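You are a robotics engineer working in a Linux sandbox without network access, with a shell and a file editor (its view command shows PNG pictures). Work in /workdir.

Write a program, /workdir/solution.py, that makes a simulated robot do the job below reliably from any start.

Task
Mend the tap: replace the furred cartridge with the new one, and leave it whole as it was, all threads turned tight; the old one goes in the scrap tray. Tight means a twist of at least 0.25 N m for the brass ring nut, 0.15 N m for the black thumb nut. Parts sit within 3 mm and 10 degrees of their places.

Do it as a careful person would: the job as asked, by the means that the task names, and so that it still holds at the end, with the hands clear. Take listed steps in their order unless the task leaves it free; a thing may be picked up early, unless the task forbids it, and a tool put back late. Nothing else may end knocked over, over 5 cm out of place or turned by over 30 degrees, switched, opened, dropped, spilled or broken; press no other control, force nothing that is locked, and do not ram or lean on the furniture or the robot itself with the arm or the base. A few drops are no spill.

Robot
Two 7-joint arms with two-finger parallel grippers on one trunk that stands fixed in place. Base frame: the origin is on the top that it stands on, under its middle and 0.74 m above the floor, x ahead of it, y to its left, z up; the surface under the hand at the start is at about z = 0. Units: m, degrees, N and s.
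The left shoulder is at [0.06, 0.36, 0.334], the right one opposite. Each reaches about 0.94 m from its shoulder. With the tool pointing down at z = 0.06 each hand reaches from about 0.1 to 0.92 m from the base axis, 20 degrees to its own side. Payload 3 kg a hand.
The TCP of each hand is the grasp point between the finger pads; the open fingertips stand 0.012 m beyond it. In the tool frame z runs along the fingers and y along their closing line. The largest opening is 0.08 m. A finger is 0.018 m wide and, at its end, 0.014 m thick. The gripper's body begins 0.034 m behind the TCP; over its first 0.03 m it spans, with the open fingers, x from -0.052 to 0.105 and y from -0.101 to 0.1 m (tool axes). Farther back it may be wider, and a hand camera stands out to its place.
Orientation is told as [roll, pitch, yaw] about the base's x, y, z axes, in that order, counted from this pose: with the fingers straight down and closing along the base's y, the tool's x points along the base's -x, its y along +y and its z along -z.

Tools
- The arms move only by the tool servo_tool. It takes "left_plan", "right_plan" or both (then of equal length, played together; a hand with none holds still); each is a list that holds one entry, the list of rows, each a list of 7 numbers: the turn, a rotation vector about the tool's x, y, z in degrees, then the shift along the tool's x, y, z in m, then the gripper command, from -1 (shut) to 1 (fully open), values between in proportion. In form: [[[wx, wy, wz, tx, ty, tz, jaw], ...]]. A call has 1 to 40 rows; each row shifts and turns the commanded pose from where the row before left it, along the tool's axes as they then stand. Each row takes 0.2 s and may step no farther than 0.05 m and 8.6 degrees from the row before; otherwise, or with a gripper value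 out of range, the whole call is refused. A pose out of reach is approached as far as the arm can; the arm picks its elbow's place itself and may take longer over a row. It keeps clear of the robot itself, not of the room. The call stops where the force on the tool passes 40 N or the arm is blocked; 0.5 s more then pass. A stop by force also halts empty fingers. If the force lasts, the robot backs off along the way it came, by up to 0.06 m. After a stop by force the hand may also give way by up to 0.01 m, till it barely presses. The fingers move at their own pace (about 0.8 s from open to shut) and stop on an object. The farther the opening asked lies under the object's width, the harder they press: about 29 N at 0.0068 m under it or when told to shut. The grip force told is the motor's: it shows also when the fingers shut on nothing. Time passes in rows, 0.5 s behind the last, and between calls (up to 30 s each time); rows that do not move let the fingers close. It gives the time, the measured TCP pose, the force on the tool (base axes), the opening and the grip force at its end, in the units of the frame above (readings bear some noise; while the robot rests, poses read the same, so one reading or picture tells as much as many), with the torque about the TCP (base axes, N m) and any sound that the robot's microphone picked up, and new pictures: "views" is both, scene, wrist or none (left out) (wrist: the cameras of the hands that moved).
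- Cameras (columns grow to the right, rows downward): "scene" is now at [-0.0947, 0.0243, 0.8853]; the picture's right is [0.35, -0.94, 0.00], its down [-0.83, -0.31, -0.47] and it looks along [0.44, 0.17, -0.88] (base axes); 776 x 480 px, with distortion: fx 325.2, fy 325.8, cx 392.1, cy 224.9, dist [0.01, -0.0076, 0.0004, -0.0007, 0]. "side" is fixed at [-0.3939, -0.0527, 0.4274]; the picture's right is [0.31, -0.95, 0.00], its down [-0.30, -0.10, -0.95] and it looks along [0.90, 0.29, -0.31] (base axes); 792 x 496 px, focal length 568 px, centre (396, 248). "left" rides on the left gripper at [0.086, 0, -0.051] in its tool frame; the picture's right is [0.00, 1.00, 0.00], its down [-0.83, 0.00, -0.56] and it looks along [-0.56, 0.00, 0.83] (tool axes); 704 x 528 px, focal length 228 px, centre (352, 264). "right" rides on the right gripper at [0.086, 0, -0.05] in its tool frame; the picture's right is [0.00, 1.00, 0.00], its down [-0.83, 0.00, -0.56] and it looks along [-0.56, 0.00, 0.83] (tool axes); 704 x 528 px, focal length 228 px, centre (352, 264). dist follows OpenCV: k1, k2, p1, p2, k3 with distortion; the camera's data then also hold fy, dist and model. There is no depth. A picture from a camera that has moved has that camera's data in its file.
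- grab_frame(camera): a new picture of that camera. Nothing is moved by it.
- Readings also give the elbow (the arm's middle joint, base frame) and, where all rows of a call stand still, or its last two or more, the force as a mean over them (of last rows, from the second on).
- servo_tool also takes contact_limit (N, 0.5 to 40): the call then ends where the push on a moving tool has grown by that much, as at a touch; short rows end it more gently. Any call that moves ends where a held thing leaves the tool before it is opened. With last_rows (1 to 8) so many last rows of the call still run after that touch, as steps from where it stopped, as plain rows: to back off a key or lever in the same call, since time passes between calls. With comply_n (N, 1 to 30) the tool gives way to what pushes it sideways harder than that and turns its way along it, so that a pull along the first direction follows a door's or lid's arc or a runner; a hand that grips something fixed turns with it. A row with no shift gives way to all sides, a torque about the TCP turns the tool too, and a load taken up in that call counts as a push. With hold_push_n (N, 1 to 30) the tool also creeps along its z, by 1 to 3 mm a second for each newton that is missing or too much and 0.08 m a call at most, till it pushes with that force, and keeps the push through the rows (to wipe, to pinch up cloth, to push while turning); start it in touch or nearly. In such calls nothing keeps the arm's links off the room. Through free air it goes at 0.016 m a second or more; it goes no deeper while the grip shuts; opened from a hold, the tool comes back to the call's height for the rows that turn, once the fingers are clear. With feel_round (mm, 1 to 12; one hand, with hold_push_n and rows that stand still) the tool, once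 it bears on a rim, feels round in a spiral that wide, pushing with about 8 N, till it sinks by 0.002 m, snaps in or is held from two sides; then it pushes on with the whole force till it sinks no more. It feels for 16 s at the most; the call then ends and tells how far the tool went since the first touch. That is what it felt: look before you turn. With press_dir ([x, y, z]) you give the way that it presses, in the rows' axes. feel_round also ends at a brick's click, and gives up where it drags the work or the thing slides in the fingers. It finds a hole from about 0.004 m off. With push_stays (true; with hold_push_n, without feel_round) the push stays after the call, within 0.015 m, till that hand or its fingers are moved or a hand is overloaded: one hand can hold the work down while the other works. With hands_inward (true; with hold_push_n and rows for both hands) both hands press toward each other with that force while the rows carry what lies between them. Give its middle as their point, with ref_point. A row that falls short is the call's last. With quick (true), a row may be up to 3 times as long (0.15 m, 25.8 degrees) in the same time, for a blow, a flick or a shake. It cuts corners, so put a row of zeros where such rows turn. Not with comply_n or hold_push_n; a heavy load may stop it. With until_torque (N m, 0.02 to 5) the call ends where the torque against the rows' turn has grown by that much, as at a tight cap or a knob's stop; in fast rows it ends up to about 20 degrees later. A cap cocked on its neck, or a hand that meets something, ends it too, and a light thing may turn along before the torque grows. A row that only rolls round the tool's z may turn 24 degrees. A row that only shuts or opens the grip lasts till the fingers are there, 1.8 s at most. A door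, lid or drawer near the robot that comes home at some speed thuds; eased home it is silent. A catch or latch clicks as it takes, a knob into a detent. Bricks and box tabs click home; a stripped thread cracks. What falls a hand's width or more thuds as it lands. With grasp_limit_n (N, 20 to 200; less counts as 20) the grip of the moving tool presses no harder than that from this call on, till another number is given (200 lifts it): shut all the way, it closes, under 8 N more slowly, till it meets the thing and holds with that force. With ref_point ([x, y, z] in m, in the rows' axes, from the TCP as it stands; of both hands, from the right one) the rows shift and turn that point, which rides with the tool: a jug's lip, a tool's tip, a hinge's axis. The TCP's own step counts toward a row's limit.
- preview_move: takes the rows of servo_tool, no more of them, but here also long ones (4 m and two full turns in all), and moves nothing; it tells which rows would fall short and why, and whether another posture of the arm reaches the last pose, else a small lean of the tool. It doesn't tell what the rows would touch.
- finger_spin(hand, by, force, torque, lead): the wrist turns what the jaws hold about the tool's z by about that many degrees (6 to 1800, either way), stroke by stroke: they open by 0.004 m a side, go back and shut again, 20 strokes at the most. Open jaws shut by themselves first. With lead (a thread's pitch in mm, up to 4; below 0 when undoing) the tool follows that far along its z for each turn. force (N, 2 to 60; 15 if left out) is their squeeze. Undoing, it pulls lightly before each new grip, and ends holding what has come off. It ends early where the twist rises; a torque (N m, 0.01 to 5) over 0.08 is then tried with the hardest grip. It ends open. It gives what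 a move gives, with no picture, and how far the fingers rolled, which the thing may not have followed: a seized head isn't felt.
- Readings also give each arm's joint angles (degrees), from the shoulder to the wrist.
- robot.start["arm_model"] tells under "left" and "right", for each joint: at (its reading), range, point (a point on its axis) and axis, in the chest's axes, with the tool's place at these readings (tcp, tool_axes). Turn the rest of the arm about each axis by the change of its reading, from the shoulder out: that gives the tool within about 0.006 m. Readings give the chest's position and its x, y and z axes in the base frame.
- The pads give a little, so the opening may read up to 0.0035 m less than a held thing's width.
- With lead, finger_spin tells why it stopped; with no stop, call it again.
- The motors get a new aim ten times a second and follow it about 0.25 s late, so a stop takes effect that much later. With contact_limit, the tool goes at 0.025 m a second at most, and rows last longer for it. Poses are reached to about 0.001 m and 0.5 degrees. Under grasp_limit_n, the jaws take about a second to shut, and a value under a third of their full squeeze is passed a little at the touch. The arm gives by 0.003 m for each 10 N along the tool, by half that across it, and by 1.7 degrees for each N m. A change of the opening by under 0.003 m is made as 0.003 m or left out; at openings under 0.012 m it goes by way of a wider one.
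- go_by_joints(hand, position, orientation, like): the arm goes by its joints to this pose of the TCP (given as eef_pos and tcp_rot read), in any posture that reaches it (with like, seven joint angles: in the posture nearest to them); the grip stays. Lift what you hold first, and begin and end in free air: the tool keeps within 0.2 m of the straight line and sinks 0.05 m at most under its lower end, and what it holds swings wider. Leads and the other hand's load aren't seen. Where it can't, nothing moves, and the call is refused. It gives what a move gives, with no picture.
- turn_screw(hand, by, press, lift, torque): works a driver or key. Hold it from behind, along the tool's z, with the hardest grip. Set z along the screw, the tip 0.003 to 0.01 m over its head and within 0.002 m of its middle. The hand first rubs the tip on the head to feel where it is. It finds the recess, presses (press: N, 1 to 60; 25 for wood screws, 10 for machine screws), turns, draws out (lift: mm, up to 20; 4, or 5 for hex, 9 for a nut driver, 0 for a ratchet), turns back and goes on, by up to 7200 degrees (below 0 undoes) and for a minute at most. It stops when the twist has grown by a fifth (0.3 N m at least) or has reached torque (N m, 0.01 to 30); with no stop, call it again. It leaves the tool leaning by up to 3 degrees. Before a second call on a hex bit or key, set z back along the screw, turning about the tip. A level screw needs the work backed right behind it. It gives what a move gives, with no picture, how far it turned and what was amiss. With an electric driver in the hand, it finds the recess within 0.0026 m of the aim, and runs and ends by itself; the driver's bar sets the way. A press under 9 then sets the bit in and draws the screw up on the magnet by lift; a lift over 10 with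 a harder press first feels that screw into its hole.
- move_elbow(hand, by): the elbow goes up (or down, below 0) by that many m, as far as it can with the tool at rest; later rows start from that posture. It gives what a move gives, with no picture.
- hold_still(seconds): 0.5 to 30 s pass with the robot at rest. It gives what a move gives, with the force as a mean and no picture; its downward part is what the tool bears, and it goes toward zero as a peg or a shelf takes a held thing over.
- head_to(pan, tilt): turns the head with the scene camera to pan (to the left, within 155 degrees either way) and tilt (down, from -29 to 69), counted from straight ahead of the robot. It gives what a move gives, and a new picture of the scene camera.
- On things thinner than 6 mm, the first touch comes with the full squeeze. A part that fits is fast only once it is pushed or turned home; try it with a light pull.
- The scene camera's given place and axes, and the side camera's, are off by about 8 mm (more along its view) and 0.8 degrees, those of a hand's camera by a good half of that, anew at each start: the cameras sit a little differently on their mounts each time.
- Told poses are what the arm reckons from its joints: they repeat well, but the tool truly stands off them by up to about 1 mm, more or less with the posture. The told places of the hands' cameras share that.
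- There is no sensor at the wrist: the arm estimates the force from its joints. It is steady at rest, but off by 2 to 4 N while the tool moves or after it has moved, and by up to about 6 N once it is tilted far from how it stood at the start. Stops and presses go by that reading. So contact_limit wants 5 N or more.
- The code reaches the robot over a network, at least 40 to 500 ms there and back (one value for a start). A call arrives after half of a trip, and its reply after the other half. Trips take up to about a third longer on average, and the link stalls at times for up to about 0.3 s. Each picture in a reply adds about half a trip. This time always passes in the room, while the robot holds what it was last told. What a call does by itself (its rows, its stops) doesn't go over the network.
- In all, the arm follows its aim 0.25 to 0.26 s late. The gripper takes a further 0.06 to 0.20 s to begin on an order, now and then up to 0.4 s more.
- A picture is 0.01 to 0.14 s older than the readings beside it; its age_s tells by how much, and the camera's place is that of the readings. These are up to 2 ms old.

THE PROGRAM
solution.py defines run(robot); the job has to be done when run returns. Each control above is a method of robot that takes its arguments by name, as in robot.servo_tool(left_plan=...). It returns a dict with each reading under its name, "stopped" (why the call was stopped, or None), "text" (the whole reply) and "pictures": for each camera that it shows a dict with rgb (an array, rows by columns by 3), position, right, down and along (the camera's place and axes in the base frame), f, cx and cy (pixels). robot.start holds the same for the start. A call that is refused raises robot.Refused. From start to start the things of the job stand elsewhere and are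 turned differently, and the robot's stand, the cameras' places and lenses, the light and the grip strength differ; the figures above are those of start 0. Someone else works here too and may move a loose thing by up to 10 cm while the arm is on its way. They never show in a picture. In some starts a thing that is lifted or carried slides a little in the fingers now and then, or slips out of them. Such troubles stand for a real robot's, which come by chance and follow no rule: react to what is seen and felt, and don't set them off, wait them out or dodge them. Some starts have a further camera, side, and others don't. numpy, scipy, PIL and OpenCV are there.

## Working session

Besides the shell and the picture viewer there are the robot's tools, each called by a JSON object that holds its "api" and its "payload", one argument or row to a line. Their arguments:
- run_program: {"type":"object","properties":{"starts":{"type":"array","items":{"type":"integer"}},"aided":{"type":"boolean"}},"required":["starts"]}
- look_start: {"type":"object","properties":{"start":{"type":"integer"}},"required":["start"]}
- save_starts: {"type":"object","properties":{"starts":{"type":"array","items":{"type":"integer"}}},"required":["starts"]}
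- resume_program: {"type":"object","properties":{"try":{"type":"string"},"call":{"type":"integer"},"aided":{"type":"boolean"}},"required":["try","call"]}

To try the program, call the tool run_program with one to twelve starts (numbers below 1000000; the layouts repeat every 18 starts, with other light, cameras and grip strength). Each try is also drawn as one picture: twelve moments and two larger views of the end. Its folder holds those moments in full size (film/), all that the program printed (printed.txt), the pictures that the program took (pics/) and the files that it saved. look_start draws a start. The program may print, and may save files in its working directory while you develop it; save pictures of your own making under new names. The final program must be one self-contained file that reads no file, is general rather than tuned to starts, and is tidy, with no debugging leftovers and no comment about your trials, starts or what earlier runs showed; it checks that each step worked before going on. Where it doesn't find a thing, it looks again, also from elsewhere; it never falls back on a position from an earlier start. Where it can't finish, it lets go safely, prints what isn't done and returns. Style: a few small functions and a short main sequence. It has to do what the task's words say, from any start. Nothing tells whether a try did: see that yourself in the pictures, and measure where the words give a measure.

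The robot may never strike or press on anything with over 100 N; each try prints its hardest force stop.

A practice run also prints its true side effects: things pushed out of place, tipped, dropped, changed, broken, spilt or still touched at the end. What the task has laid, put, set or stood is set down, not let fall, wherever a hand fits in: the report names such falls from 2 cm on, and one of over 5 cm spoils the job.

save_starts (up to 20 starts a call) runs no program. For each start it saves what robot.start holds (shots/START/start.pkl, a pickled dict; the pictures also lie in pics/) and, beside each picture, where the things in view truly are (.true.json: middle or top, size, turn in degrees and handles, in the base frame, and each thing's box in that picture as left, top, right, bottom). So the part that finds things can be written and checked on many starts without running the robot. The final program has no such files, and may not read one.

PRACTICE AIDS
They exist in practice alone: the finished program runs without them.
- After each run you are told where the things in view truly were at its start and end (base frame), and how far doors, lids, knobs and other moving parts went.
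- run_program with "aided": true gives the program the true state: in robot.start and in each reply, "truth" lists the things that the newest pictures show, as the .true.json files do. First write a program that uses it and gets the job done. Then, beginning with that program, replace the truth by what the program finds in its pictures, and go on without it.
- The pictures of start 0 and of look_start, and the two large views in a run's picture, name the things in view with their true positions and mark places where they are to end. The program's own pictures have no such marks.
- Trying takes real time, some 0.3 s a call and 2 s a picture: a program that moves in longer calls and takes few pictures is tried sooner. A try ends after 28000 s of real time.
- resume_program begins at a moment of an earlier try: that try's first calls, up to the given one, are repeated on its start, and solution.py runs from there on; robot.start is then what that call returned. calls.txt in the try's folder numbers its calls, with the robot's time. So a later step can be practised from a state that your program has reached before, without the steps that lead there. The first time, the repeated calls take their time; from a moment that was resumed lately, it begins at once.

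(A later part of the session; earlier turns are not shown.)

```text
spin                   t1089 [374.7 247.2 165.4] y -96 F [-0.2, 1.0, -0.8] gap 0.0375 q [-97  49 105 162 -62  56 -34]  ['fingers rolled: 400.0']
     ([0.375, 0.247, 0.159], -95.0, 0)
spin                   t1122 [374.8 247.1 164.9] y -97 F [0.1, -1.4, -0.4] gap 0.0375 q [-96  50 105 162 -63  56 -34] the twist at the wrist rose to the torque asked for ['fingers rolled: 163.0']
     ([0.375, 0.247, 0.158], 90.0, 0)
    mounted {'name': 'black thumb nut', 'centre': [0.375, 0.247, 0.158], 'size': [0.025, 0.025, 0.017], 'yaw': 90.0, 'tilt': 0, 'foot_top_z': [0.15, 0.167]}
done
............................................................................................................................................................................................................................................................................................................................................................................................................................................................................................................................................................................................................................................................................................................................................................................................................................................................................................................................................................................................................................................................................................................................................................................................................................................................................................................................................................................................................................................................................................................................................................

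start 8: the program ran to its end; ended at 156 s after 47 calls; force stops 0; side effects: mixer knob is still touched; picture: runs/015_start8/film.png
truly, at the start (base frame, m): cartridge middle [0.265, -0.092, 0.04], turned 12.0 degrees; mixer lever middle [0.34, -0.212, 0.139], turned -45.0 degrees; chrome cover middle [0.318, -0.191, 0.112], turned -45.0 degrees; black thumb nut middle [0.318, -0.191, 0.158], turned -45.0 degrees; mixer scrap top [0.495, -0.382, 0.004], turned -45.0 degrees; leaflet middle [0.581, -0.022, 0.133], turned -30.0 degrees; scrap tray middle [0.495, -0.382, 0.015], turned -45.0 degrees
truly, at the end (base frame, m): cartridge middle [0.265, -0.092, 0.04], turned 12.0 degrees; mixer lever middle [0.34, -0.212, 0.139], turned -45.0 degrees; chrome cover middle [0.318, -0.191, 0.112], turned -45.0 degrees; black thumb nut middle [0.416, -0.191, 0.237], turned 4.0 degrees; mixer scrap top [0.495, -0.382, 0.004], turned -45.0 degrees; leaflet middle [0.581, -0.022, 0.133], turned -30.0 degrees; scrap tray middle [0.495, -0.382, 0.015], turned -45.0 degrees
                  t  74 [ 318.3 -191.1  166.1] y 175 F [-0.1, 0.0, 0.5] gap 0.0365 q [  51  -25  -22  172  -18   33 -130]  ['fingers rolled: -400.0']
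     ([0.318, -0.191, 0.16], -8.0, 0)
spin                   t 111 [ 318.8 -190.7  165.7] y-144 F [-0.7, 1.7, 0.0] gap 0.0376 q [  59  -26  -33  171  -26   34 -165]  ['fingers rolled: -400.0']
     ([0.318, -0.191, 0.161], 32.0, 0)
spin                   t 145 [ 318.1 -191.   172.9] y-104 F [-0.9, 1.5, -1.3] gap 0.0236 q [  70  -32  -46  170  -37   40 -197] it has come off its thread and is still held ['fingers rolled: -400.0']
     ([0.318, -0.191, 0.166], 72.0, 1)
MOVED black thumb nut [ 0.318 -0.191  0.15 ] [ 0.318 -0.191  0.157]
lifted                 t 147 [ 317.6 -190.8  203.4] y-104 F [-1.7, 0.9, 0.0] gap 0.0232 q [  71  -40  -46  168  -38   49 -195]  []
GIVE UP the hand was held up on its way (None)
end                    t 156 [ 416.6 -191.4  243.8] y-172 F [-0.2, 2.0, -0.5] gap 0.0232 q [  64  -24  -39  153  -20   48 -147]  []
............................................................................................................................................................................................................................................................................................................................................................................................................................................................................................................................................................................................................................................................................................................................................................................................................................................................................................................................................................................................................................................................................................................................................................................................................................................................................................................................................................................................................................................................................................................................................................

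start 12: the program ran to its end; ended at 599 s after 248 calls; force stops 0; side effects: none; picture: runs/015_start12/film.png
truly, at the start (base frame, m): cartridge middle [0.433, 0.15, 0.04], turned -156.0 degrees; mixer lever middle [0.353, 0.226, 0.139], turned -135.0 degrees; chrome cover middle [0.375, 0.247, 0.112], turned -135.0 degrees; black thumb nut middle [0.375, 0.247, 0.158], turned -135.0 degrees; mixer scrap top [0.184, 0.071, 0.004], turned -135.0 degrees; leaflet middle [0.676, 0.07, 0.133], turned -136.0 degrees
truly, at the end (base frame, m): cartridge middle [0.433, 0.15, 0.04], turned -156.0 degrees; mixer lever middle [0.542, 0.253, 0.011], turned -160.0 degrees; brass ring nut middle [0.54, 0.37, 0.009], turned -120.0 degrees; chrome cover middle [0.434, 0.428, 0.014], turned -120.0 degrees; black thumb nut middle [0.46, 0.348, 0.009], turned 80.0 degrees; furred cartridge middle [0.184, 0.071, 0.044], turned 145.0 degrees; mixer scrap top [0.184, 0.071, 0.004], turned -135.0 degrees; scrap tray middle [0.184, 0.071, 0.015], turned -135.0 degrees; leaflet middle [0.676, 0.07, 0.133], turned -136.0 degrees
t 512 [373.8 248.3 191.3] y  85 F [1.0, -0.2, -1.5] gap 0.0481 q [  7 -24  15 167  10  37  98]  []
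put                    t 524 [540.  371.   18.7] y  60 F [0.5, -0.5, 2.2] gap 0.0481 q [ -2  27   0 139  -2  14  60] ose now lies on the row's line, as far along as the tool got []
down                   t 565 [375.6 247.  141.5] y -45 F [0.6, -0.6, 1.1] gap 0.0312 q [-47 -45  80 162  65  50 -69]  []
grip furred cartridge  t 571 [375.  246.8 141.5] y -45 F [0.4, 0.9, -0.4] gap 0.0086 q [-47 -44  80 162  65  50 -69]  []
lifted                 t 573 [375.4 246.7 191.1] y -45 F [-0.3, 0.5, 0.0] gap 0.0086 q [-41 -51  69 162  58  59 -66]  []
put                    t 587 [183.3  70.6  67.7] y-125 F [0.0, 0.9, 1.4] gap 0.0086 q [ -13  -46  102  162   85   44 -113] ose now lies on the row's line, as far along as the tool got []
GIVE UP the hand was held up on its way (None)
end                    t 598 [328.1  91.2 220. ] y -46 F [-0.1, -0.6, 0.4] gap 0.0286 q [-27 -58  72 152  60  69 -45]  []
............................................................................................................................................................................................................................................................................................................................................................................................................................................................................................................................................................................................................................................................................................................................................................................................................................................................................................................................................................................................................................................................................................................................................................................................................................................................................................................................................................................................................................................................................................................................................................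

start 14: the program ran to its end; ended at 555 s after 205 calls; force stops 0; side effects: none; picture: runs/015_start14/film.png
truly, at the start (base frame, m): cartridge middle [0.447, 0.387, 0.04], turned -95.0 degrees; mixer lever middle [0.353, 0.226, 0.139], turned -135.0 degrees; chrome cover middle [0.375, 0.247, 0.112], turned -135.0 degrees; black thumb nut middle [0.375, 0.247, 0.158], turned -135.0 degrees; mixer scrap top [0.184, 0.071, 0.004], turned -135.0 degrees; leaflet middle [0.581, 0.06, 0.133], turned -123.0 degrees
truly, at the end (base frame, m): cartridge middle [0.447, 0.387, 0.04], turned -95.0 degrees; mixer lever middle [0.662, 0.381, 0.011], turned -120.0 degrees; brass ring nut middle [0.375, 0.247, 0.115], turned -114.0 degrees; chrome cover middle [0.315, 0.026, 0.014], turned -160.0 degrees; black thumb nut middle [0.539, 0.397, 0.009], turned 20.0 degrees; furred cartridge middle [0.374, 0.248, 0.118], turned -135.0 degrees; mixer scrap top [0.184, 0.071, 0.004], turned -135.0 degrees; leaflet middle [0.581, 0.06, 0.133], turned -123.0 degrees; scrap tray middle [0.184, 0.071, 0.015], turned -135.0 degrees
20   13  132  167  -25   23   82]  []
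grip brass ring nut    t 411 [374.3 246.9 124.4] y  45 F [-1.0, 1.1, 0.2] gap 0.0479 q [-119   13  132  167  -24   23   82]  []
spin                   t 459 [374.7 247.2 126.1] y -94 F [-0.2, -1.7, -1.5] gap 0.0731 q [-90  42  95 162 -66  47 -30]  ['fingers rolled: -400.0']
     ([0.375, 0.247, 0.112], -95.0, 0)
spin                   t 503 [374.7 247.  125.9] y -54 F [-0.5, 0.8, -1.4] gap 0.0731 q [-92  36  97 163 -61  42   7]  ['fingers rolled: -400.0']
     ([0.375, 0.247, 0.114], -54.0, 0)
spin                   t 554 [374.8 247.2 127.5] y -37 F [-0.6, 0.4, -0.4] gap 0.0726 q [-92  37  98 163 -62  42  25] it turns too hard, or the strokes slip, at about 0.95 N m ['fingers rolled: -360.0']
     ([0.375, 0.247, 0.115], -114.0, 0)
GIVE UP not off
end                    t 554 [374.8 247.2 127.5] y -37 F [-0.6, 0.4, -0.4] gap 0.0726 q [-92  37  98 163 -62  42  25] it turns too hard, or the strokes slip, at about 0.95 N m ['fingers rolled: -360.0']
...............................................................................................................................................................................................................................................................................................................................................................................................................................................................................................................................................................................................................................................................................................................................................................................................................................................................................................................................................................................................................................................................................................................................................................................................................................................................................................................................................................................................................................................................................................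.............................................................

start 15: the program ran to its end; ended at 1151 s after 483 calls; force stops 0; side effects: none; picture: runs/015_start15/film.png
truly, at the start (base frame, m): cartridge middle [0.15, -0.081, 0.04], turned 14.0 degrees; mixer lever middle [0.34, -0.212, 0.139], turned -45.0 degrees; chrome cover middle [0.318, -0.191, 0.112], turned -45.0 degrees; black thumb nut middle [0.318, -0.191, 0.158], turned -45.0 degrees; mixer scrap top [0.495, -0.382, 0.004], turned -45.0 degrees; leaflet middle [0.625, -0.032, 0.133], turned -35.0 degrees; scrap tray middle [0.495, -0.382, 0.015], turned -45.0 degrees
truly, at the end (base frame, m): cartridge middle [0.317, -0.192, 0.117], turned -45.0 degrees; mixer lever middle [0.34, -0.213, 0.139], turned -45.0 degrees; chrome cover middle [0.318, -0.191, 0.112], turned -25.0 degrees; black thumb nut middle [0.318, -0.191, 0.158], turned -19.0 degrees; furred cartridge middle [0.495, -0.381, 0.044], turned -85.0 degrees; mixer scrap top [0.495, -0.382, 0.004], turned -45.0 degrees; scrap tray middle [0.495, -0.382, 0.015], turned -45.0 degrees; leaflet middle [0.625, -0.032, 0.133], turned -35.0 degrees
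 as far along as the tool got []
spin                   t1038 [ 317.4 -191.   167.2] y  35 F [-0.8, 0.3, 0.2] gap 0.0385 q [ 10 -27  30 171  24  34 -18]  ['fingers rolled: 120.0']
     ([0.318, -0.191, 0.161], -125.0, 0)
spin                   t1072 [ 318.4 -191.   166.7] y  -6 F [0.3, 1.5, 0.4] gap 0.0385 q [ 11 -26  28 171  22  34  24]  ['fingers rolled: 400.0']
     ([0.318, -0.191, 0.16], -166.0, 0)
spin                   t1102 [ 318.3 -190.9  165. ] y -46 F [-0.7, 0.1, -0.4] gap 0.0385 q [  8 -26  32 171  24  34  62]  ['fingers rolled: 400.0']
     ([0.318, -0.191, 0.159], 154.0, 0)
spin                   t1149 [ 318.4 -190.4  164.3] y  59 F [-0.5, -0.1, -0.5] gap 0.0387 q [ 27 -23   8 172   6  32 -30] the twist at the wrist rose to the torque asked for ['fingers rolled: 243.0']
     ([0.318, -0.191, 0.158], -19.0, 0)
    mounted {'name': 'black thumb nut', 'centre': [0.318, -0.191, 0.158], 'size': [0.025, 0.025, 0.017], 'yaw': -19.0, 'tilt': 0, 'foot_top_z': [0.15, 0.167]}
done
.........................................................................................................................................................................................................................................................................................................................................................................................................................................................................................................................................................................................................................................................................................................................................................................................................................................................................................................................................................................................................................................................................................................................................................................................................................................................................................................................................................................................................................................................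...................................................................................................

start 17: the program ran to its end; ended at 177 s after 57 calls; force stops 0; side effects: mixer knob is still touched; picture: runs/015_start17/film.png
truly, at the start (base frame, m): cartridge middle [0.559, 0.327, 0.04], turned 173.0 degrees; mixer lever middle [0.318, 0.19, 0.139], turned -135.0 degrees; chrome cover middle [0.339, 0.212, 0.112], turned -135.0 degrees; black thumb nut middle [0.339, 0.212, 0.158], turned -135.0 degrees; mixer scrap top [0.148, 0.035, 0.004], turned -135.0 degrees; leaflet middle [0.592, -0.053, 0.133], turned -134.0 degrees
truly, at the end (base frame, m): cartridge middle [0.559, 0.327, 0.04], turned 173.0 degrees; mixer lever middle [0.318, 0.19, 0.139], turned -135.0 degrees; chrome cover middle [0.339, 0.212, 0.112], turned -135.0 degrees; black thumb nut middle [0.417, 0.198, 0.228], turned 178.0 degrees; furred cartridge middle [0.339, 0.213, 0.117], turned -135.0 degrees; mixer scrap top [0.148, 0.035, 0.004], turned -135.0 degrees; leaflet middle [0.592, -0.053, 0.133], turned -134.0 degrees; scrap tray middle [0.148, 0.035, 0.015], turned -135.0 degrees
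 gap 0.0233 q [-14 -30  52 168  40  39  45]  []
spin                   t  92 [339.4 212.1 165.2] y  85 F [-0.8, -0.1, -0.2] gap 0.0377 q [-11 -29  48 169  36  37  89]  ['fingers rolled: -400.0']
     ([0.339, 0.212, 0.16], -100.0, 0)
spin                   t 139 [340.  211.7 166.3] y -54 F [1.0, 0.7, 0.3] gap 0.0377 q [ 19 -22  11 170   8  32 -32]  ['fingers rolled: -400.0']
     ([0.339, 0.212, 0.161], -60.0, 0)
spin                   t 163 [339.6 211.8 173.2] y 116 F [-0.2, 0.8, -1.0] gap 0.0238 q [-15 -33  53 168  41  42 116] it has come off its thread and is still held ['fingers rolled: -350.0']
     ([0.34, 0.212, 0.167], -70.0, 0)
MOVED black thumb nut [0.339 0.212 0.15 ] [0.34  0.212 0.158]
lifted                 t 165 [339.  211.7 203.1] y 116 F [-0.1, -0.3, -1.5] gap 0.0235 q [-18 -44  54 166  44  52 112]  []
GIVE UP the hand was held up on its way (None)
end                    t 177 [416.9 197.8 236.4] y   2 F [0.8, -1.2, -0.3] gap 0.0235 q [-16 -25  42 154  22  47   9]  []
.........................................................................................................................................................................................................................................................................................................................................................................................................................................................................................................................................................................................................................................................................................................................................................................................................................................................................................................................................................................................................................................................................................................................................................................................................................................................................................................................................................................................................................................................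...................................................................................................
```

```bash
cd /workdir; for s in 0 4 7 15; do echo == $s; grep -h '^mount\|^feel\|^press\|^grasp\|RETRY\|torque asked' runs/015_start$s/printed.txt | cut -c1-200 | sed -e 's/  */ /g' -e 's/ q \[[^]]*\]//' -e 's/ose now lies.*got/T/' -e 's/ F \[[^]]*\]//' -e 's/; the commanded.*one//' -e 's/two sides//' | cut -c1-110; done; grep -A1 '^spin' runs/015_start15/printed.txt | grep -v '^--' | sed -e 's/  */ /g' -e 's/ q \[[^]]*\]//' -e 's/ F \[[^]]*\]//' | paste - - | cut -c1-170 | sed -n 1,13p
```

```text
== 0
grasp cartridge 90 -15 5.93
grasp cartridge 90 0 0.22
mount +30.0 t 653 [374.3 246.7 170.8] y -45 gap 0.0085 T []
feel +0.3 t 665 [374. 246.7 141.1] y -44 gap 0.0085 d from  []
mount +0.2 t 666 [374. 246.6 141. ] y -44 gap 0.0085 T []
press +0.1 t 668 [374.4 246.8 140.9] y -44 gap 0.0085 T []
grasp brass ring nut 180 0 0.26
mount +4.4 t 700 [374.6 246.9 123.1] y -15 gap 0.0481 T []
spin t 826 [374.8 247.1 126.2] y 52 gap 0.0731 the twist at the wrist rose to the torque asked for ['fingers r
grasp chrome cover 180 0 0.26
mount +1.9 t 861 [374.8 247.2 126.6] y 25 gap 0.0547 T ['heard: snap']
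press +1.9 t 862 [374.8 247.2 126.6] y 25 gap 0.0547 T []
grasp mixer lever 180 0 0.5
RETRY the mixer lever slipped out
== 4
RETRY the brass ring nut slipped out
grasp cartridge 90 -15 7.55
grasp cartridge 90 0 0.16
mount +27.1 t 931 [375.3 246.8 168.1] y -45 gap 0.0086 T []
feel +16.2 t 934 [374.9 246.8 157.2] y -45 gap 0.0086 d from  []
mount +13.5 t 936 [375.1 246.5 154.5] y -45 gap 0.0086 T []
feel +3.8 t 942 [374.6 246.7 144.8] y -45 gap 0.0086 d from  []
mount +3.6 t 944 [374.8 246.5 144.6] y -45 gap 0.0086 T []
feel +3.3 t 961 [375.8 246.6 144.3] y -44 gap 0.0086 []
mount +3.3 t 962 [375.8 246.4 144.3] y -44 gap 0.0086 T []
feel +3.3 t 968 [375.8 247.5 144.3] y -46 gap 0.0086 d from  []
press +3.3 t 970 [375.8 247.3 144.3] y -46 gap 0.0086 T []
grasp brass ring nut 120 0 0.01
RETRY the brass ring nut slipped out
grasp brass ring nut 20 0 0.04
mount +4.3 t1049 [375.1 247.1 123.3] y -55 gap 0.048 T []
spin t1177 [374.8 247.2 124.7] y -79 gap 0.073 the twist at the wrist rose to the torque asked for ['fingers r
grasp chrome cover 200 0 0.04
mount +1.3 t1217 [375.1 247.6 125.6] y -15 gap 0.055 T []
press +-0.4 t1219 [374.9 247.6 123.9] y -15 gap 0.055 T ['heard: snap']
grasp mixer lever 180 0 0.23
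RETRY the mixer lever slipped out
grasp mixer lever 180 0 0.57
mount +14.6 t1310 [374.8 247.1 157.6] y 45 gap 0.0374 T []
feel +-0.3 t1314 [375.1 248.3 142.7] y 44 gap 0.0374 d from  []
mount +-0.3 t1316 [375.2 248.2 142.7] y 45 gap 0.0374 T []
press +-0.3 t1317 [375.3 248. 142.7] y 44 gap 0.0374 T []
grasp black thumb nut 180 0 0.91
RETRY the black thumb nut slipped out
grasp black thumb nut 200 0 0.06
mount +2.9 t1401 [374.7 248.2 167. ] y -76 gap 0.0243 T []
spin t1511 [375.1 247.3 165.1] y 167 gap 0.0381 the twist at the wrist rose to the torque asked for ['fingers 
== 7
grasp cartridge 90 40 7.07
grasp cartridge 90 0 0.53
mount +-0.2 t 655 [374.7 247.3 140.9] y -45 gap 0.0084 T []
press +-0.2 t 656 [374.8 247.3 140.9] y -45 gap 0.0084 T []
grasp brass ring nut 20 0 0.02
mount +4.4 t 686 [375.2 247.6 123.1] y 25 gap 0.0482 T []
spin t 888 [374.8 247.4 125.3] y-112 gap 0.0729 the twist at the wrist rose to the torque asked for ['fingers 
grasp chrome cover 80 0 0.0
mount +1.5 t 926 [376.2 246.8 125.9] y -35 gap 0.0552 T []
press +-0.1 t 927 [375.7 247. 124.3] y -35 gap 0.0552 T ['heard: snap']
grasp mixer lever 180 0 0.24
mount +14.8 t 964 [375.2 246.8 157.9] y 46 gap 0.0374 T []
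feel +-0.2 t 968 [374.9 247.5 142.9] y 45 gap 0.0374 d from  []
mount +-0.2 t 969 [375. 247.6 142.9] y 45 gap 0.0374 T []
press +-0.3 t 970 [375.1 247.5 142.8] y 45 gap 0.0374 T []
grasp black thumb nut 180 0 0.94
mount +3.0 t1009 [374.8 247.5 167.3] y -75 gap 0.0232 T []
spin t1122 [374.8 247.1 164.9] y -97 gap 0.0375 the twist at the wrist rose to the torque asked for ['fingers 
== 15
RETRY the mixer lever slipped out
grasp cartridge 180 -30 8.48
grasp cartridge 90 0 0.81
mount +24.0 t 701 [ 318. -190.6 165. ] y 45 gap 0.0083 T []
feel +16.1 t 704 [ 318.4 -189.9 157.1] y 45 gap 0.0083 d from  []
mount +14.7 t 706 [ 318.6 -189.9 155.7] y 45 gap 0.0083 T []
feel +6.1 t 710 [ 318.1 -190.1 147.1] y 45 gap 0.0083 d from  []
mount +1.8 t 711 [ 318.2 -190.2 142.8] y 45 gap 0.0083 T []
feel +0.4 t 716 [ 317.8 -190.8 141.4] y 45 gap 0.0083 d from  []
mount +0.1 t 717 [ 318.6 -190.4 141.1] y 45 gap 0.0083 T []
press +-0.0 t 718 [ 318.7 -190.4 141. ] y 45 gap 0.0083 []
grasp brass ring nut 60 0 0.12
mount +11.3 t 761 [ 319.1 -192. 129.9] y 75 gap 0.0484 T []
feel +4.8 t 766 [ 317.9 -191.2 123.4] y 76 gap 0.0481 d from  []
mount +4.8 t 767 [ 317.9 -191.2 123.4] y 76 gap 0.0481 T []
spin t 898 [ 318.2 -190.8 124.3] y -80 gap 0.0728 the twist at the wrist rose to the torque asked for ['finger
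grasp chrome cover 0 0 0.17
mount +0.2 t 938 [ 317.6 -190.8 125.2] y -25 gap 0.0546 T ['heard: snap']
press +0.2 t 939 [ 317.6 -190.8 125.2] y -25 gap 0.0546 T []
grasp mixer lever 180 0 0.6
mount +14.5 t 985 [ 318.4 -190.9 158. ] y 135 gap 0.0372 T []
feel +-0.3 t 988 [ 318.4 -191.1 143.2] y 135 gap 0.0372 d from  []
mount +-0.2 t 989 [ 318.5 -191.1 143.3] y 135 gap 0.0372 T []
press +-0.3 t 991 [ 318.8 -190.9 143.2] y 135 gap 0.0374 T []
grasp black thumb nut 160 0 0.07
mount +5.5 t1024 [ 319.1 -190.2 170.3] y 155 gap 0.0242 T []
feel +2.9 t1029 [ 318.7 -191.1 167.7] y 155 gap 0.0242 d from  []
mount +2.9 t1030 [ 318.7 -191.1 167.7] y 155 gap 0.0242 T []
spin t1149 [ 318.4 -190.4 164.3] y 59 gap 0.0387 the twist at the wrist rose to the torque asked for ['fingers
spin t 78 [ 318. -190.9 165.6] y 175 gap 0.0367 ['fingers rolled: -400.0']	 ([0.318, -0.191, 0.16], -6.0, 0)
spin t 113 [ 318.1 -191. 165.8] y-144 gap 0.0372 ['fingers rolled: -400.0']	 ([0.318, -0.191, 0.161], 34.0, 0)
spin t 146 [ 318. -191. 171.8] y-104 gap 0.0234 it has come off its thread and is still held ['fingers rolled: -400.0']	 ([0.318, -0.191, 0.167], 74.0, 0)
spin t 431 [ 317.8 -190.5 126.6] y 175 gap 0.0731 ['fingers rolled: -400.0']	 ([0.318, -0.191, 0.112], -5.0, 0)
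spin t 471 [ 318.2 -190.8 125.7] y-144 gap 0.0731 ['fingers rolled: -400.0']	 ([0.318, -0.191, 0.114], 36.0, 0)
spin t 506 [ 317.9 -190.9 130.3] y-104 gap 0.0481 it has come off its thread and is still held ['fingers rolled: -400.0']	 ([0.318, -0.191, 0.12], 76.0, 0)
spin t 775 [ 318.8 -191.2 122.8] y -44 gap 0.0733 ['fingers rolled: 120.0']	 ([0.318, -0.191, 0.114], -110.0, 0)
spin t 810 [ 318.2 -190.9 123.9] y -84 gap 0.0733 ['fingers rolled: 400.0']	 ([0.318, -0.191, 0.113], -151.0, 0)
spin t 854 [ 318.3 -190.6 122.8] y 56 gap 0.0731 ['fingers rolled: 400.0']	 ([0.318, -0.191, 0.111], 169.0, 0)
spin t 898 [ 318.2 -190.8 124.3] y -80 gap 0.0728 the twist at the wrist rose to the torque asked for ['fingers rolled: 205.0']	 ([0.318, -0.191, 0.111], 8.0, 0)
spin t1038 [ 317.4 -191. 167.2] y 35 gap 0.0385 ['fingers rolled: 120.0']	 ([0.318, -0.191, 0.161], -125.0, 0)
spin t1072 [ 318.4 -191. 166.7] y -6 gap 0.0385 ['fingers rolled: 400.0']	 ([0.318, -0.191, 0.16], -166.0, 0)
spin t1102 [ 318.3 -190.9 165. ] y -46 gap 0.0385 ['fingers rolled: 400.0']	 ([0.318, -0.191, 0.159], 154.0, 0)
```

```bash
cd /workdir && ls && wc -l src/*.py dev/*.py && cat src/a_geometry.py
```

```text
dev
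pics
runs
shots
solution.py
src
start0
  100 src/a_geometry.py
   72 src/b_things.py
  146 src/c_arm.py
  177 dev/collect.py
   25 dev/e1.py
   57 dev/e10.py
   42 dev/e11.py
   15 dev/e2.py
   47 dev/e3.py
   37 dev/e4.py
   36 dev/e5.py
   33 dev/e6.py
    7 dev/e7.py
   43 dev/e8.py
   15 dev/e9.py
   26 dev/fake.py
   93 dev/geo.py
   75 dev/lib.py
   16 dev/m1.py
   13 dev/m2.py
   13 dev/show.py
 1088 total
"""Mend the tap: strip it, swap the cartridge and build it up again."""
import cv2
import numpy as np
from numpy.linalg import inv, norm
from scipy.optimize import least_squares
from scipy.spatial import ConvexHull
from scipy.spatial.transform import Rotation

DOWN = np.diag([-1.0, 1.0, -1.0, 1.0])


class Retry(Exception):
    """A step went wrong in a way that another go may mend."""


class GiveUp(Exception):
    """The job can't be finished."""


# ---------------------------------------------------------------- geometry

def pose(at=(0, 0, 0), yaw=0.0, pitch=0.0, roll=0.0):
    result = np.eye(4)
    result[:3, :3] = Rotation.from_euler("xyz", [roll, pitch, yaw], degrees=True).as_matrix()
    result[:3, 3] = at
    return result


def twist(shift, turn):
    result = np.eye(4)
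    result[:3, :3] = cv2.Rodrigues(np.asarray(turn, float))[0]
    result[:3, 3] = shift
    return result


def turn_of(transform):
    return Rotation.from_matrix(transform[:3, :3]).as_rotvec()


def apply(transform, points):
    return points @ transform[:3, :3].T + transform[:3, 3]


def raised(transform, by):
    return twist((0, 0, by), (0, 0, 0)) @ transform


def heading(vector):
    return np.degrees(np.arctan2(vector[1], vector[0]))


def between(start, goal, share):
    step = inv(start) @ goal
    return start @ twist(step[:3, 3] * share, turn_of(step) * share)


def box_distance(points, low, high):
    """How near the points come to a box."""
    return norm(np.maximum(np.maximum(low - points, points - high), 0), axis=1).min()


class Solid:
    """A convex piece of a thing, with sample points on its edges and faces."""

    def __init__(self, corners_mm, colour=None):
        corners = np.array(corners_mm, float) / 1000
        hull = ConvexHull(corners)
        normals = hull.equations[:, :3]
        spacing = max(0.002, np.ptp(corners, axis=0).max() / 50)
        edges, skin = [], []
        for face, (triangle, neighbours) in enumerate(zip(hull.simplices, hull.neighbors)):
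            for opposite, other in enumerate(neighbours):
                if other > face and normals[face] @ normals[other] < 0.9999:
                    a, b = corners[np.delete(triangle, opposite)]
                    count = max(1, round(norm(b - a) / spacing))
                    edges += [[a + (b - a) * (k + 0.5) / count, (b - a) / norm(b - a),
                               normals[face], normals[other]] for k in range(count)]
            a, b, c = corners[triangle]
            count = int(max(norm(b - a), norm(c - a)) / spacing / 1.5) + 1
            skin += [[a + ((b - a) * i + (c - a) * j) / count, normals[face]]
                     for i in range(count + 1) for j in range(count + 1 - i)]
        skin = np.array(skin)
        spread = np.unique(np.round(skin[:, 0] / spacing / 2), axis=0, return_index=True)[1]
        self.corners, self.colour = corners, colour
        self.planes = np.unique(hull.equations.round(7), axis=0)
        self.edges, self.skin = np.array(edges), skin[spread]

    def hides(self, eye, points):
        room = -(self.planes[:, :3] @ eye + self.planes[:, 3]) - 0.0003
        rate = (points - eye) @ self.planes[:, :3].T + 1e-12
        return np.where(rate < 0, room / rate, 0).max(1) < np.where(rate > 0, room / rate, 1).min(1).clip(max=1)


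def lathe(profile, colour=None):
    angles = np.radians(np.arange(0, 360, 10))
    return Solid([(r * np.cos(a), r * np.sin(a), z) for r, z in profile for a in angles], colour)


def block(xs, ys, zs, colour=None):
    return Solid([(x, y, z) for x in xs for y in ys for z in zs], colour)
```

```bash
cd /workdir && cat src/b_things.py src/c_arm.py
```

```text
# ------------------------------------------------------------------ things

class Thing:
    def __init__(self, name, solids):
        self.name, self.solids, self.pose = name, solids, None
        self.points = np.concatenate([solid.skin[:, 0] for solid in solids])
        self.low, self.high = self.points.min(0), self.points.max(0)
        self.points = self.points[np.unique(np.round(self.points / 0.007), axis=0, return_index=True)[1]]


class Part(Thing):
    """A part of the tap. Its origin is the middle of its foot.

    seat: height of the foot on the tap; hold: height of the TCP over the foot;
    width: what the jaws take; sides: tool headings that fit it (any, if it is round).
    """

    def __init__(self, name, solids, seat, hold, width, sides=None, pitch=0.0, torque=0.0):
        super().__init__(name, solids)
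        self.seat, self.hold, self.width, self.sides = seat, hold, width, sides
        self.pitch, self.torque = pitch, torque


def cartridge(name, body, lug, stem):
    solids = [lathe([(17.5, 0), (17.5, 38)], body), lathe([(12, 38), (12, 49)], body),
              block((-2.5, 2.5), (-20.5, -16), (14, 32), lug), block((-4.5, 4.5), (-4.5, 4.5), (49, 69), stem),
              lathe([(3, 69), (3, 79)], stem)]
    return Part(name, solids, seat=0.078, hold=0.063, width=0.009, sides=(90, 0, 180, 270))


class Scene:
    def __init__(self, shoulders):
        self.tap = Thing("tap", [block((-60, 60), (-50, 50), (0, 18), "wood"), lathe([(27.5, 18), (27.5, 98)]),
                                 block((0, 140), (-12, 12), (48, 63)), lathe([(20, 98), (20, 112)], "brass")])
        self.tray = Thing("scrap tray", [block((-60, 60), (-50, 50), (0, 30), "yellow")])
        self.leaflet = Thing("leaflet", [Solid([(x, y, z) for x in (-210, 210)
                                                for y, z in ((-96, 0), (38, 265), (96, 0))], "white")])
        self.knob = Part("black thumb nut", [lathe([(12.5, 0), (12.5, 15), (6, 17)], "black")],
                         seat=0.150, hold=0.0145, width=0.024, pitch=1.0, torque=0.3)
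        self.lever = Part("mixer lever", [lathe([(19, 0), (19, 18), (16, 21)]), block((0, 80), (-8, 8), (8, 16))],
                          seat=0.129, hold=0.014, width=0.038, sides=(180, 0))
        self.cover = Part("chrome cover", [lathe([(27.5, 0), (27.5, 24), (23.5, 28)])],
                          seat=0.098, hold=0.0265, width=0.055)
        self.ring = Part("brass ring nut", [lathe([(24, 0), (24, 17)], "brass")],
                         seat=0.102, hold=0.017, width=0.048, pitch=1.5, torque=0.45)
        self.old = cartridge("furred cartridge", "beige", "beige", None)
        self.new = cartridge("cartridge", "blue", "white", "brass")
        self.parts = [self.knob, self.lever, self.cover, self.ring, self.old, self.new]
        self.things = [self.tap, self.tray, self.leaflet] + self.parts + self.robot_bodies(shoulders)

    @staticmethod
    def robot_bodies(shoulders):
        mast = Thing("mast", [block((-100, 85), (-45, 45), (0, 130)),
                              Solid([(x - 0.17 * z, y, z) for x in (-15, 45) for y in (-25, 25) for z in (100, 700)])])
        mast.pose = pose()
        bases = [Thing("base", [lathe([(85, 0), (65, 250)]), lathe([(120, 265), (120, 400)])]) for _ in shoulders]
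        for base, shoulder in zip(bases, shoulders):
            base.pose = pose((*shoulder[:2], 0))
        return [mast] + bases

    def seat(self, part, turn=0.0):
        return self.tap.pose @ pose((0, 0, part.seat), turn)

    def on_tap(self, part):
        at = part.pose[:3, 3] - self.tap.pose[:3, 3]
        return norm(at[:2]) < 0.025 and at[2] > 0.06

    def obstacles(self, without=None):
        return np.concatenate([apply(thing.pose, thing.points) for thing in self.things
                               if thing.pose is not None and thing is not without])


# --------------------------------------------------------------------- arm

class Arm:
    """One arm: its readings, its kinematics and its moves."""

    def __init__(self, robot, hand):
        self.robot, self.hand, self.reply = robot, hand, robot.start
        self.model = {key: np.array(value) for key, value in robot.start["arm_model"][hand].items()}
        self.chest, self.home = np.eye(4), np.eye(4)
        self.chest[:3] = np.c_[np.transpose(robot.start["chest axes"]), robot.start["chest position"]]
        self.home[:3] = np.c_[self.model["tool_axes"].T, self.model["tcp"]]
        self.shoulder = apply(self.chest, self.model["point"][0])
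        self.jaw, self.load, self.grasp = 1.0, None, None

    def read(self, name):
        return np.array(self.reply[f"{self.hand}_{name}"])

    @property
    def pose(self):
        return pose(self.read("eef_pos"), *self.read("tcp_rot")[::-1]) @ DOWN

    def forward(self, joints):
        """The tool's pose, and each joint's place and axis."""
        link, places, axes = self.chest, [], []
        for point, axis, angle in zip(self.model["point"], self.model["axis"], np.radians(joints - self.model["at"])):
            places.append(apply(link, point))
            axes.append(link[:3, :3] @ axis)
            step = twist(point, axis * angle)
            step[:3, 3] -= step[:3, :3] @ point
            link = link @ step
        return link @ self.home, np.array(places), np.array(axes)

    def solve(self, goal):
        """Joint angles for a pose with the elbow straight up, or None."""
        side = self.model["axis"][0, 2]
        bearing = heading(goal[:3, 3] - 0.2 * goal[:3, 2] - self.shoulder)
        joints = np.array([side * bearing, 0, 0, 140, 0, 40, side * (bearing - heading(goal[:3, 1]) + 90)])
        for _ in range(25):
            tool, places, axes = self.forward(joints)
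            error = np.r_[goal[:3, 3] - tool[:3, 3], turn_of(goal @ inv(tool))]
            if norm(error) < 2e-4:
                middle = self.model["range"][6].mean()
                joints[6] = (joints[6] - middle + 180) % 360 + middle - 180
                return joints
            jacobian = np.c_[np.cross(axes, tool[:3, 3] - places), axes].T * [1, 1, 0, 1, 1, 1, 1]
            step = jacobian.T @ np.linalg.solve(jacobian @ jacobian.T + 1e-4 * np.eye(6), error)
            joints = joints + np.degrees(step) / max(1, abs(step).max() / 0.4)
        return None

    def strain(self, goal, elbow_room=2.5):
        """A cost for a pose that grows toward the wrist's limits; infinite out of reach."""
        joints = self.solve(goal)
        if joints is None:
            return np.inf
        low, high = self.model["range"].T
        room = np.minimum(joints - low, high - joints)
        if (room < [20, 10, 0, elbow_room, 20, 15, 12]).any() or joints[3] < 35:
            return np.inf
        return max(0.0, 60 - room[6]) / 30

    def clearance(self, joints, points, gap):
        """How near the fingers, the gripper, the wrist and the load come to the points."""
        tool, places, _ = self.forward(joints)
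        local = apply(inv(tool), points)
        gaps = [box_distance(abs(local * [1, 1, 0]) + local * [0, 0, 1],
                             np.array([0, gap / 2, -0.034]), np.array([0.01, gap / 2 + 0.018, 0.012])),
                box_distance(local, np.array([-0.052, -0.101, -0.1]), np.array([0.105, 0.101, -0.034]))]
        for centre in (places[6], places[5], (places[5] + places[6]) / 2, 0.7 * places[5] + 0.3 * places[3]):
            gaps.append(norm(points - centre, axis=1).min() - 0.07)
        if self.load:
            gaps.append(box_distance(apply(inv(self.grasp), local), self.load.low, self.load.high))
        return min(gaps)

    def call(self, tool, **options):
        self.reply = getattr(self.robot, tool)(**options)
        if self.load and ("left the tool" in (self.reply["stopped"] or "") or self.read("finger_gap") < 0.004):
            name, self.load = self.load.name, None
            raise Retry(f"the {name} slipped out")
        return self.reply["stopped"]

    def follow(self, path, **options):
        """Run through the poses, one a row; tell why it stopped, if it did."""
        steps = [inv(a) @ b for a, b in zip([self.pose] + path, path)]
        rows = [[*np.degrees(turn_of(step)).tolist(), *step[:3, 3].tolist(), self.jaw] for step in steps]
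        for first in range(0, len(rows), 40):
            stopped = self.call("servo_tool", views="none", **{f"{self.hand}_plan": [rows[first:first + 40]]}, **options)
            if stopped:
                return stopped
        return None

    def move(self, goal, step=0.015, **options):
        start = self.pose
        rows = int(max(norm(goal[:3, 3] - start[:3, 3]) / step, norm(turn_of(inv(start) @ goal)) / 0.1)) + 1
        return self.follow([between(start, goal, (k + 1) / rows) for k in range(rows)], **options)

    def settle(self, goal):
        """Go the last few millimetres to a pose as exactly as the joints allow."""
        for _ in range(4):
            error = inv(self.pose) @ goal
            if norm(error[:3, 3]) < 0.0005 and norm(turn_of(error)) < 0.01:
                return
            self.move(goal)

    def creep(self, goal, force=7):
        """Go slowly toward a pose till something is touched; tell how far short it ended."""
        self.move(goal, step=0.005, contact_limit=force)
        return norm(goal[:3, 3] - self.pose[:3, 3])

    def jaws(self, gap):
        self.jaw = float(np.clip(gap / 0.04 - 1, -1, 1))
        self.follow([self.pose])

    def route(self, goal, points):
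        """Poses that lead up, across and down to the goal clear of the points, or None."""
        start, now = self.pose, self.read("joint angles")
        for height in np.arange(max(start[2, 3], goal[2, 3]), 0.46, 0.025):
            stations = [self.solve(raised(end, height - end[2, 3])) for end in (start, goal)]
            if stations[0] is None or stations[1] is None:
                continue
            stations[0][6] += 360 * round((now[6] - stations[0][6]) / 360)
            rows = int(abs(stations[1] - stations[0]).max() / 4.5) + 3
            shares = (1 - np.cos(np.linspace(0, np.pi, rows + 1))) / 2
            across = [stations[0] + (stations[1] - stations[0]) * share for share in shares]
            gap = float(self.read("finger_gap"))
            if all(self.clearance(joints, points, gap) > 0.014 for joints in across):
                return [self.forward(joints)[0] for joints in across]
        return None

    def travel(self, goal, points):
        path = self.route(goal, points)
        if path is None:
            raise GiveUp("no free way for the hand")
        fine = [path[0]]
        for end in path[1:]:
            begin = fine[-1]
            rows = int(max(norm(end[:3, 3] - begin[:3, 3]) / 0.04, norm(turn_of(inv(begin) @ end)) / 0.14)) + 1
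            fine += [between(begin, end, (k + 1) / rows) for k in range(rows)]
        stopped = None
        if norm(path[0][:3, 3] - self.pose[:3, 3]) > 0.002:
            stopped = self.move(path[0])
        stopped = stopped or self.follow(fine) or self.move(goal)
        if stopped or norm(goal[:3, 3] - self.pose[:3, 3]) > 0.01:
            raise GiveUp(f"the hand was held up on its way ({stopped})")
        self.settle(goal)
```

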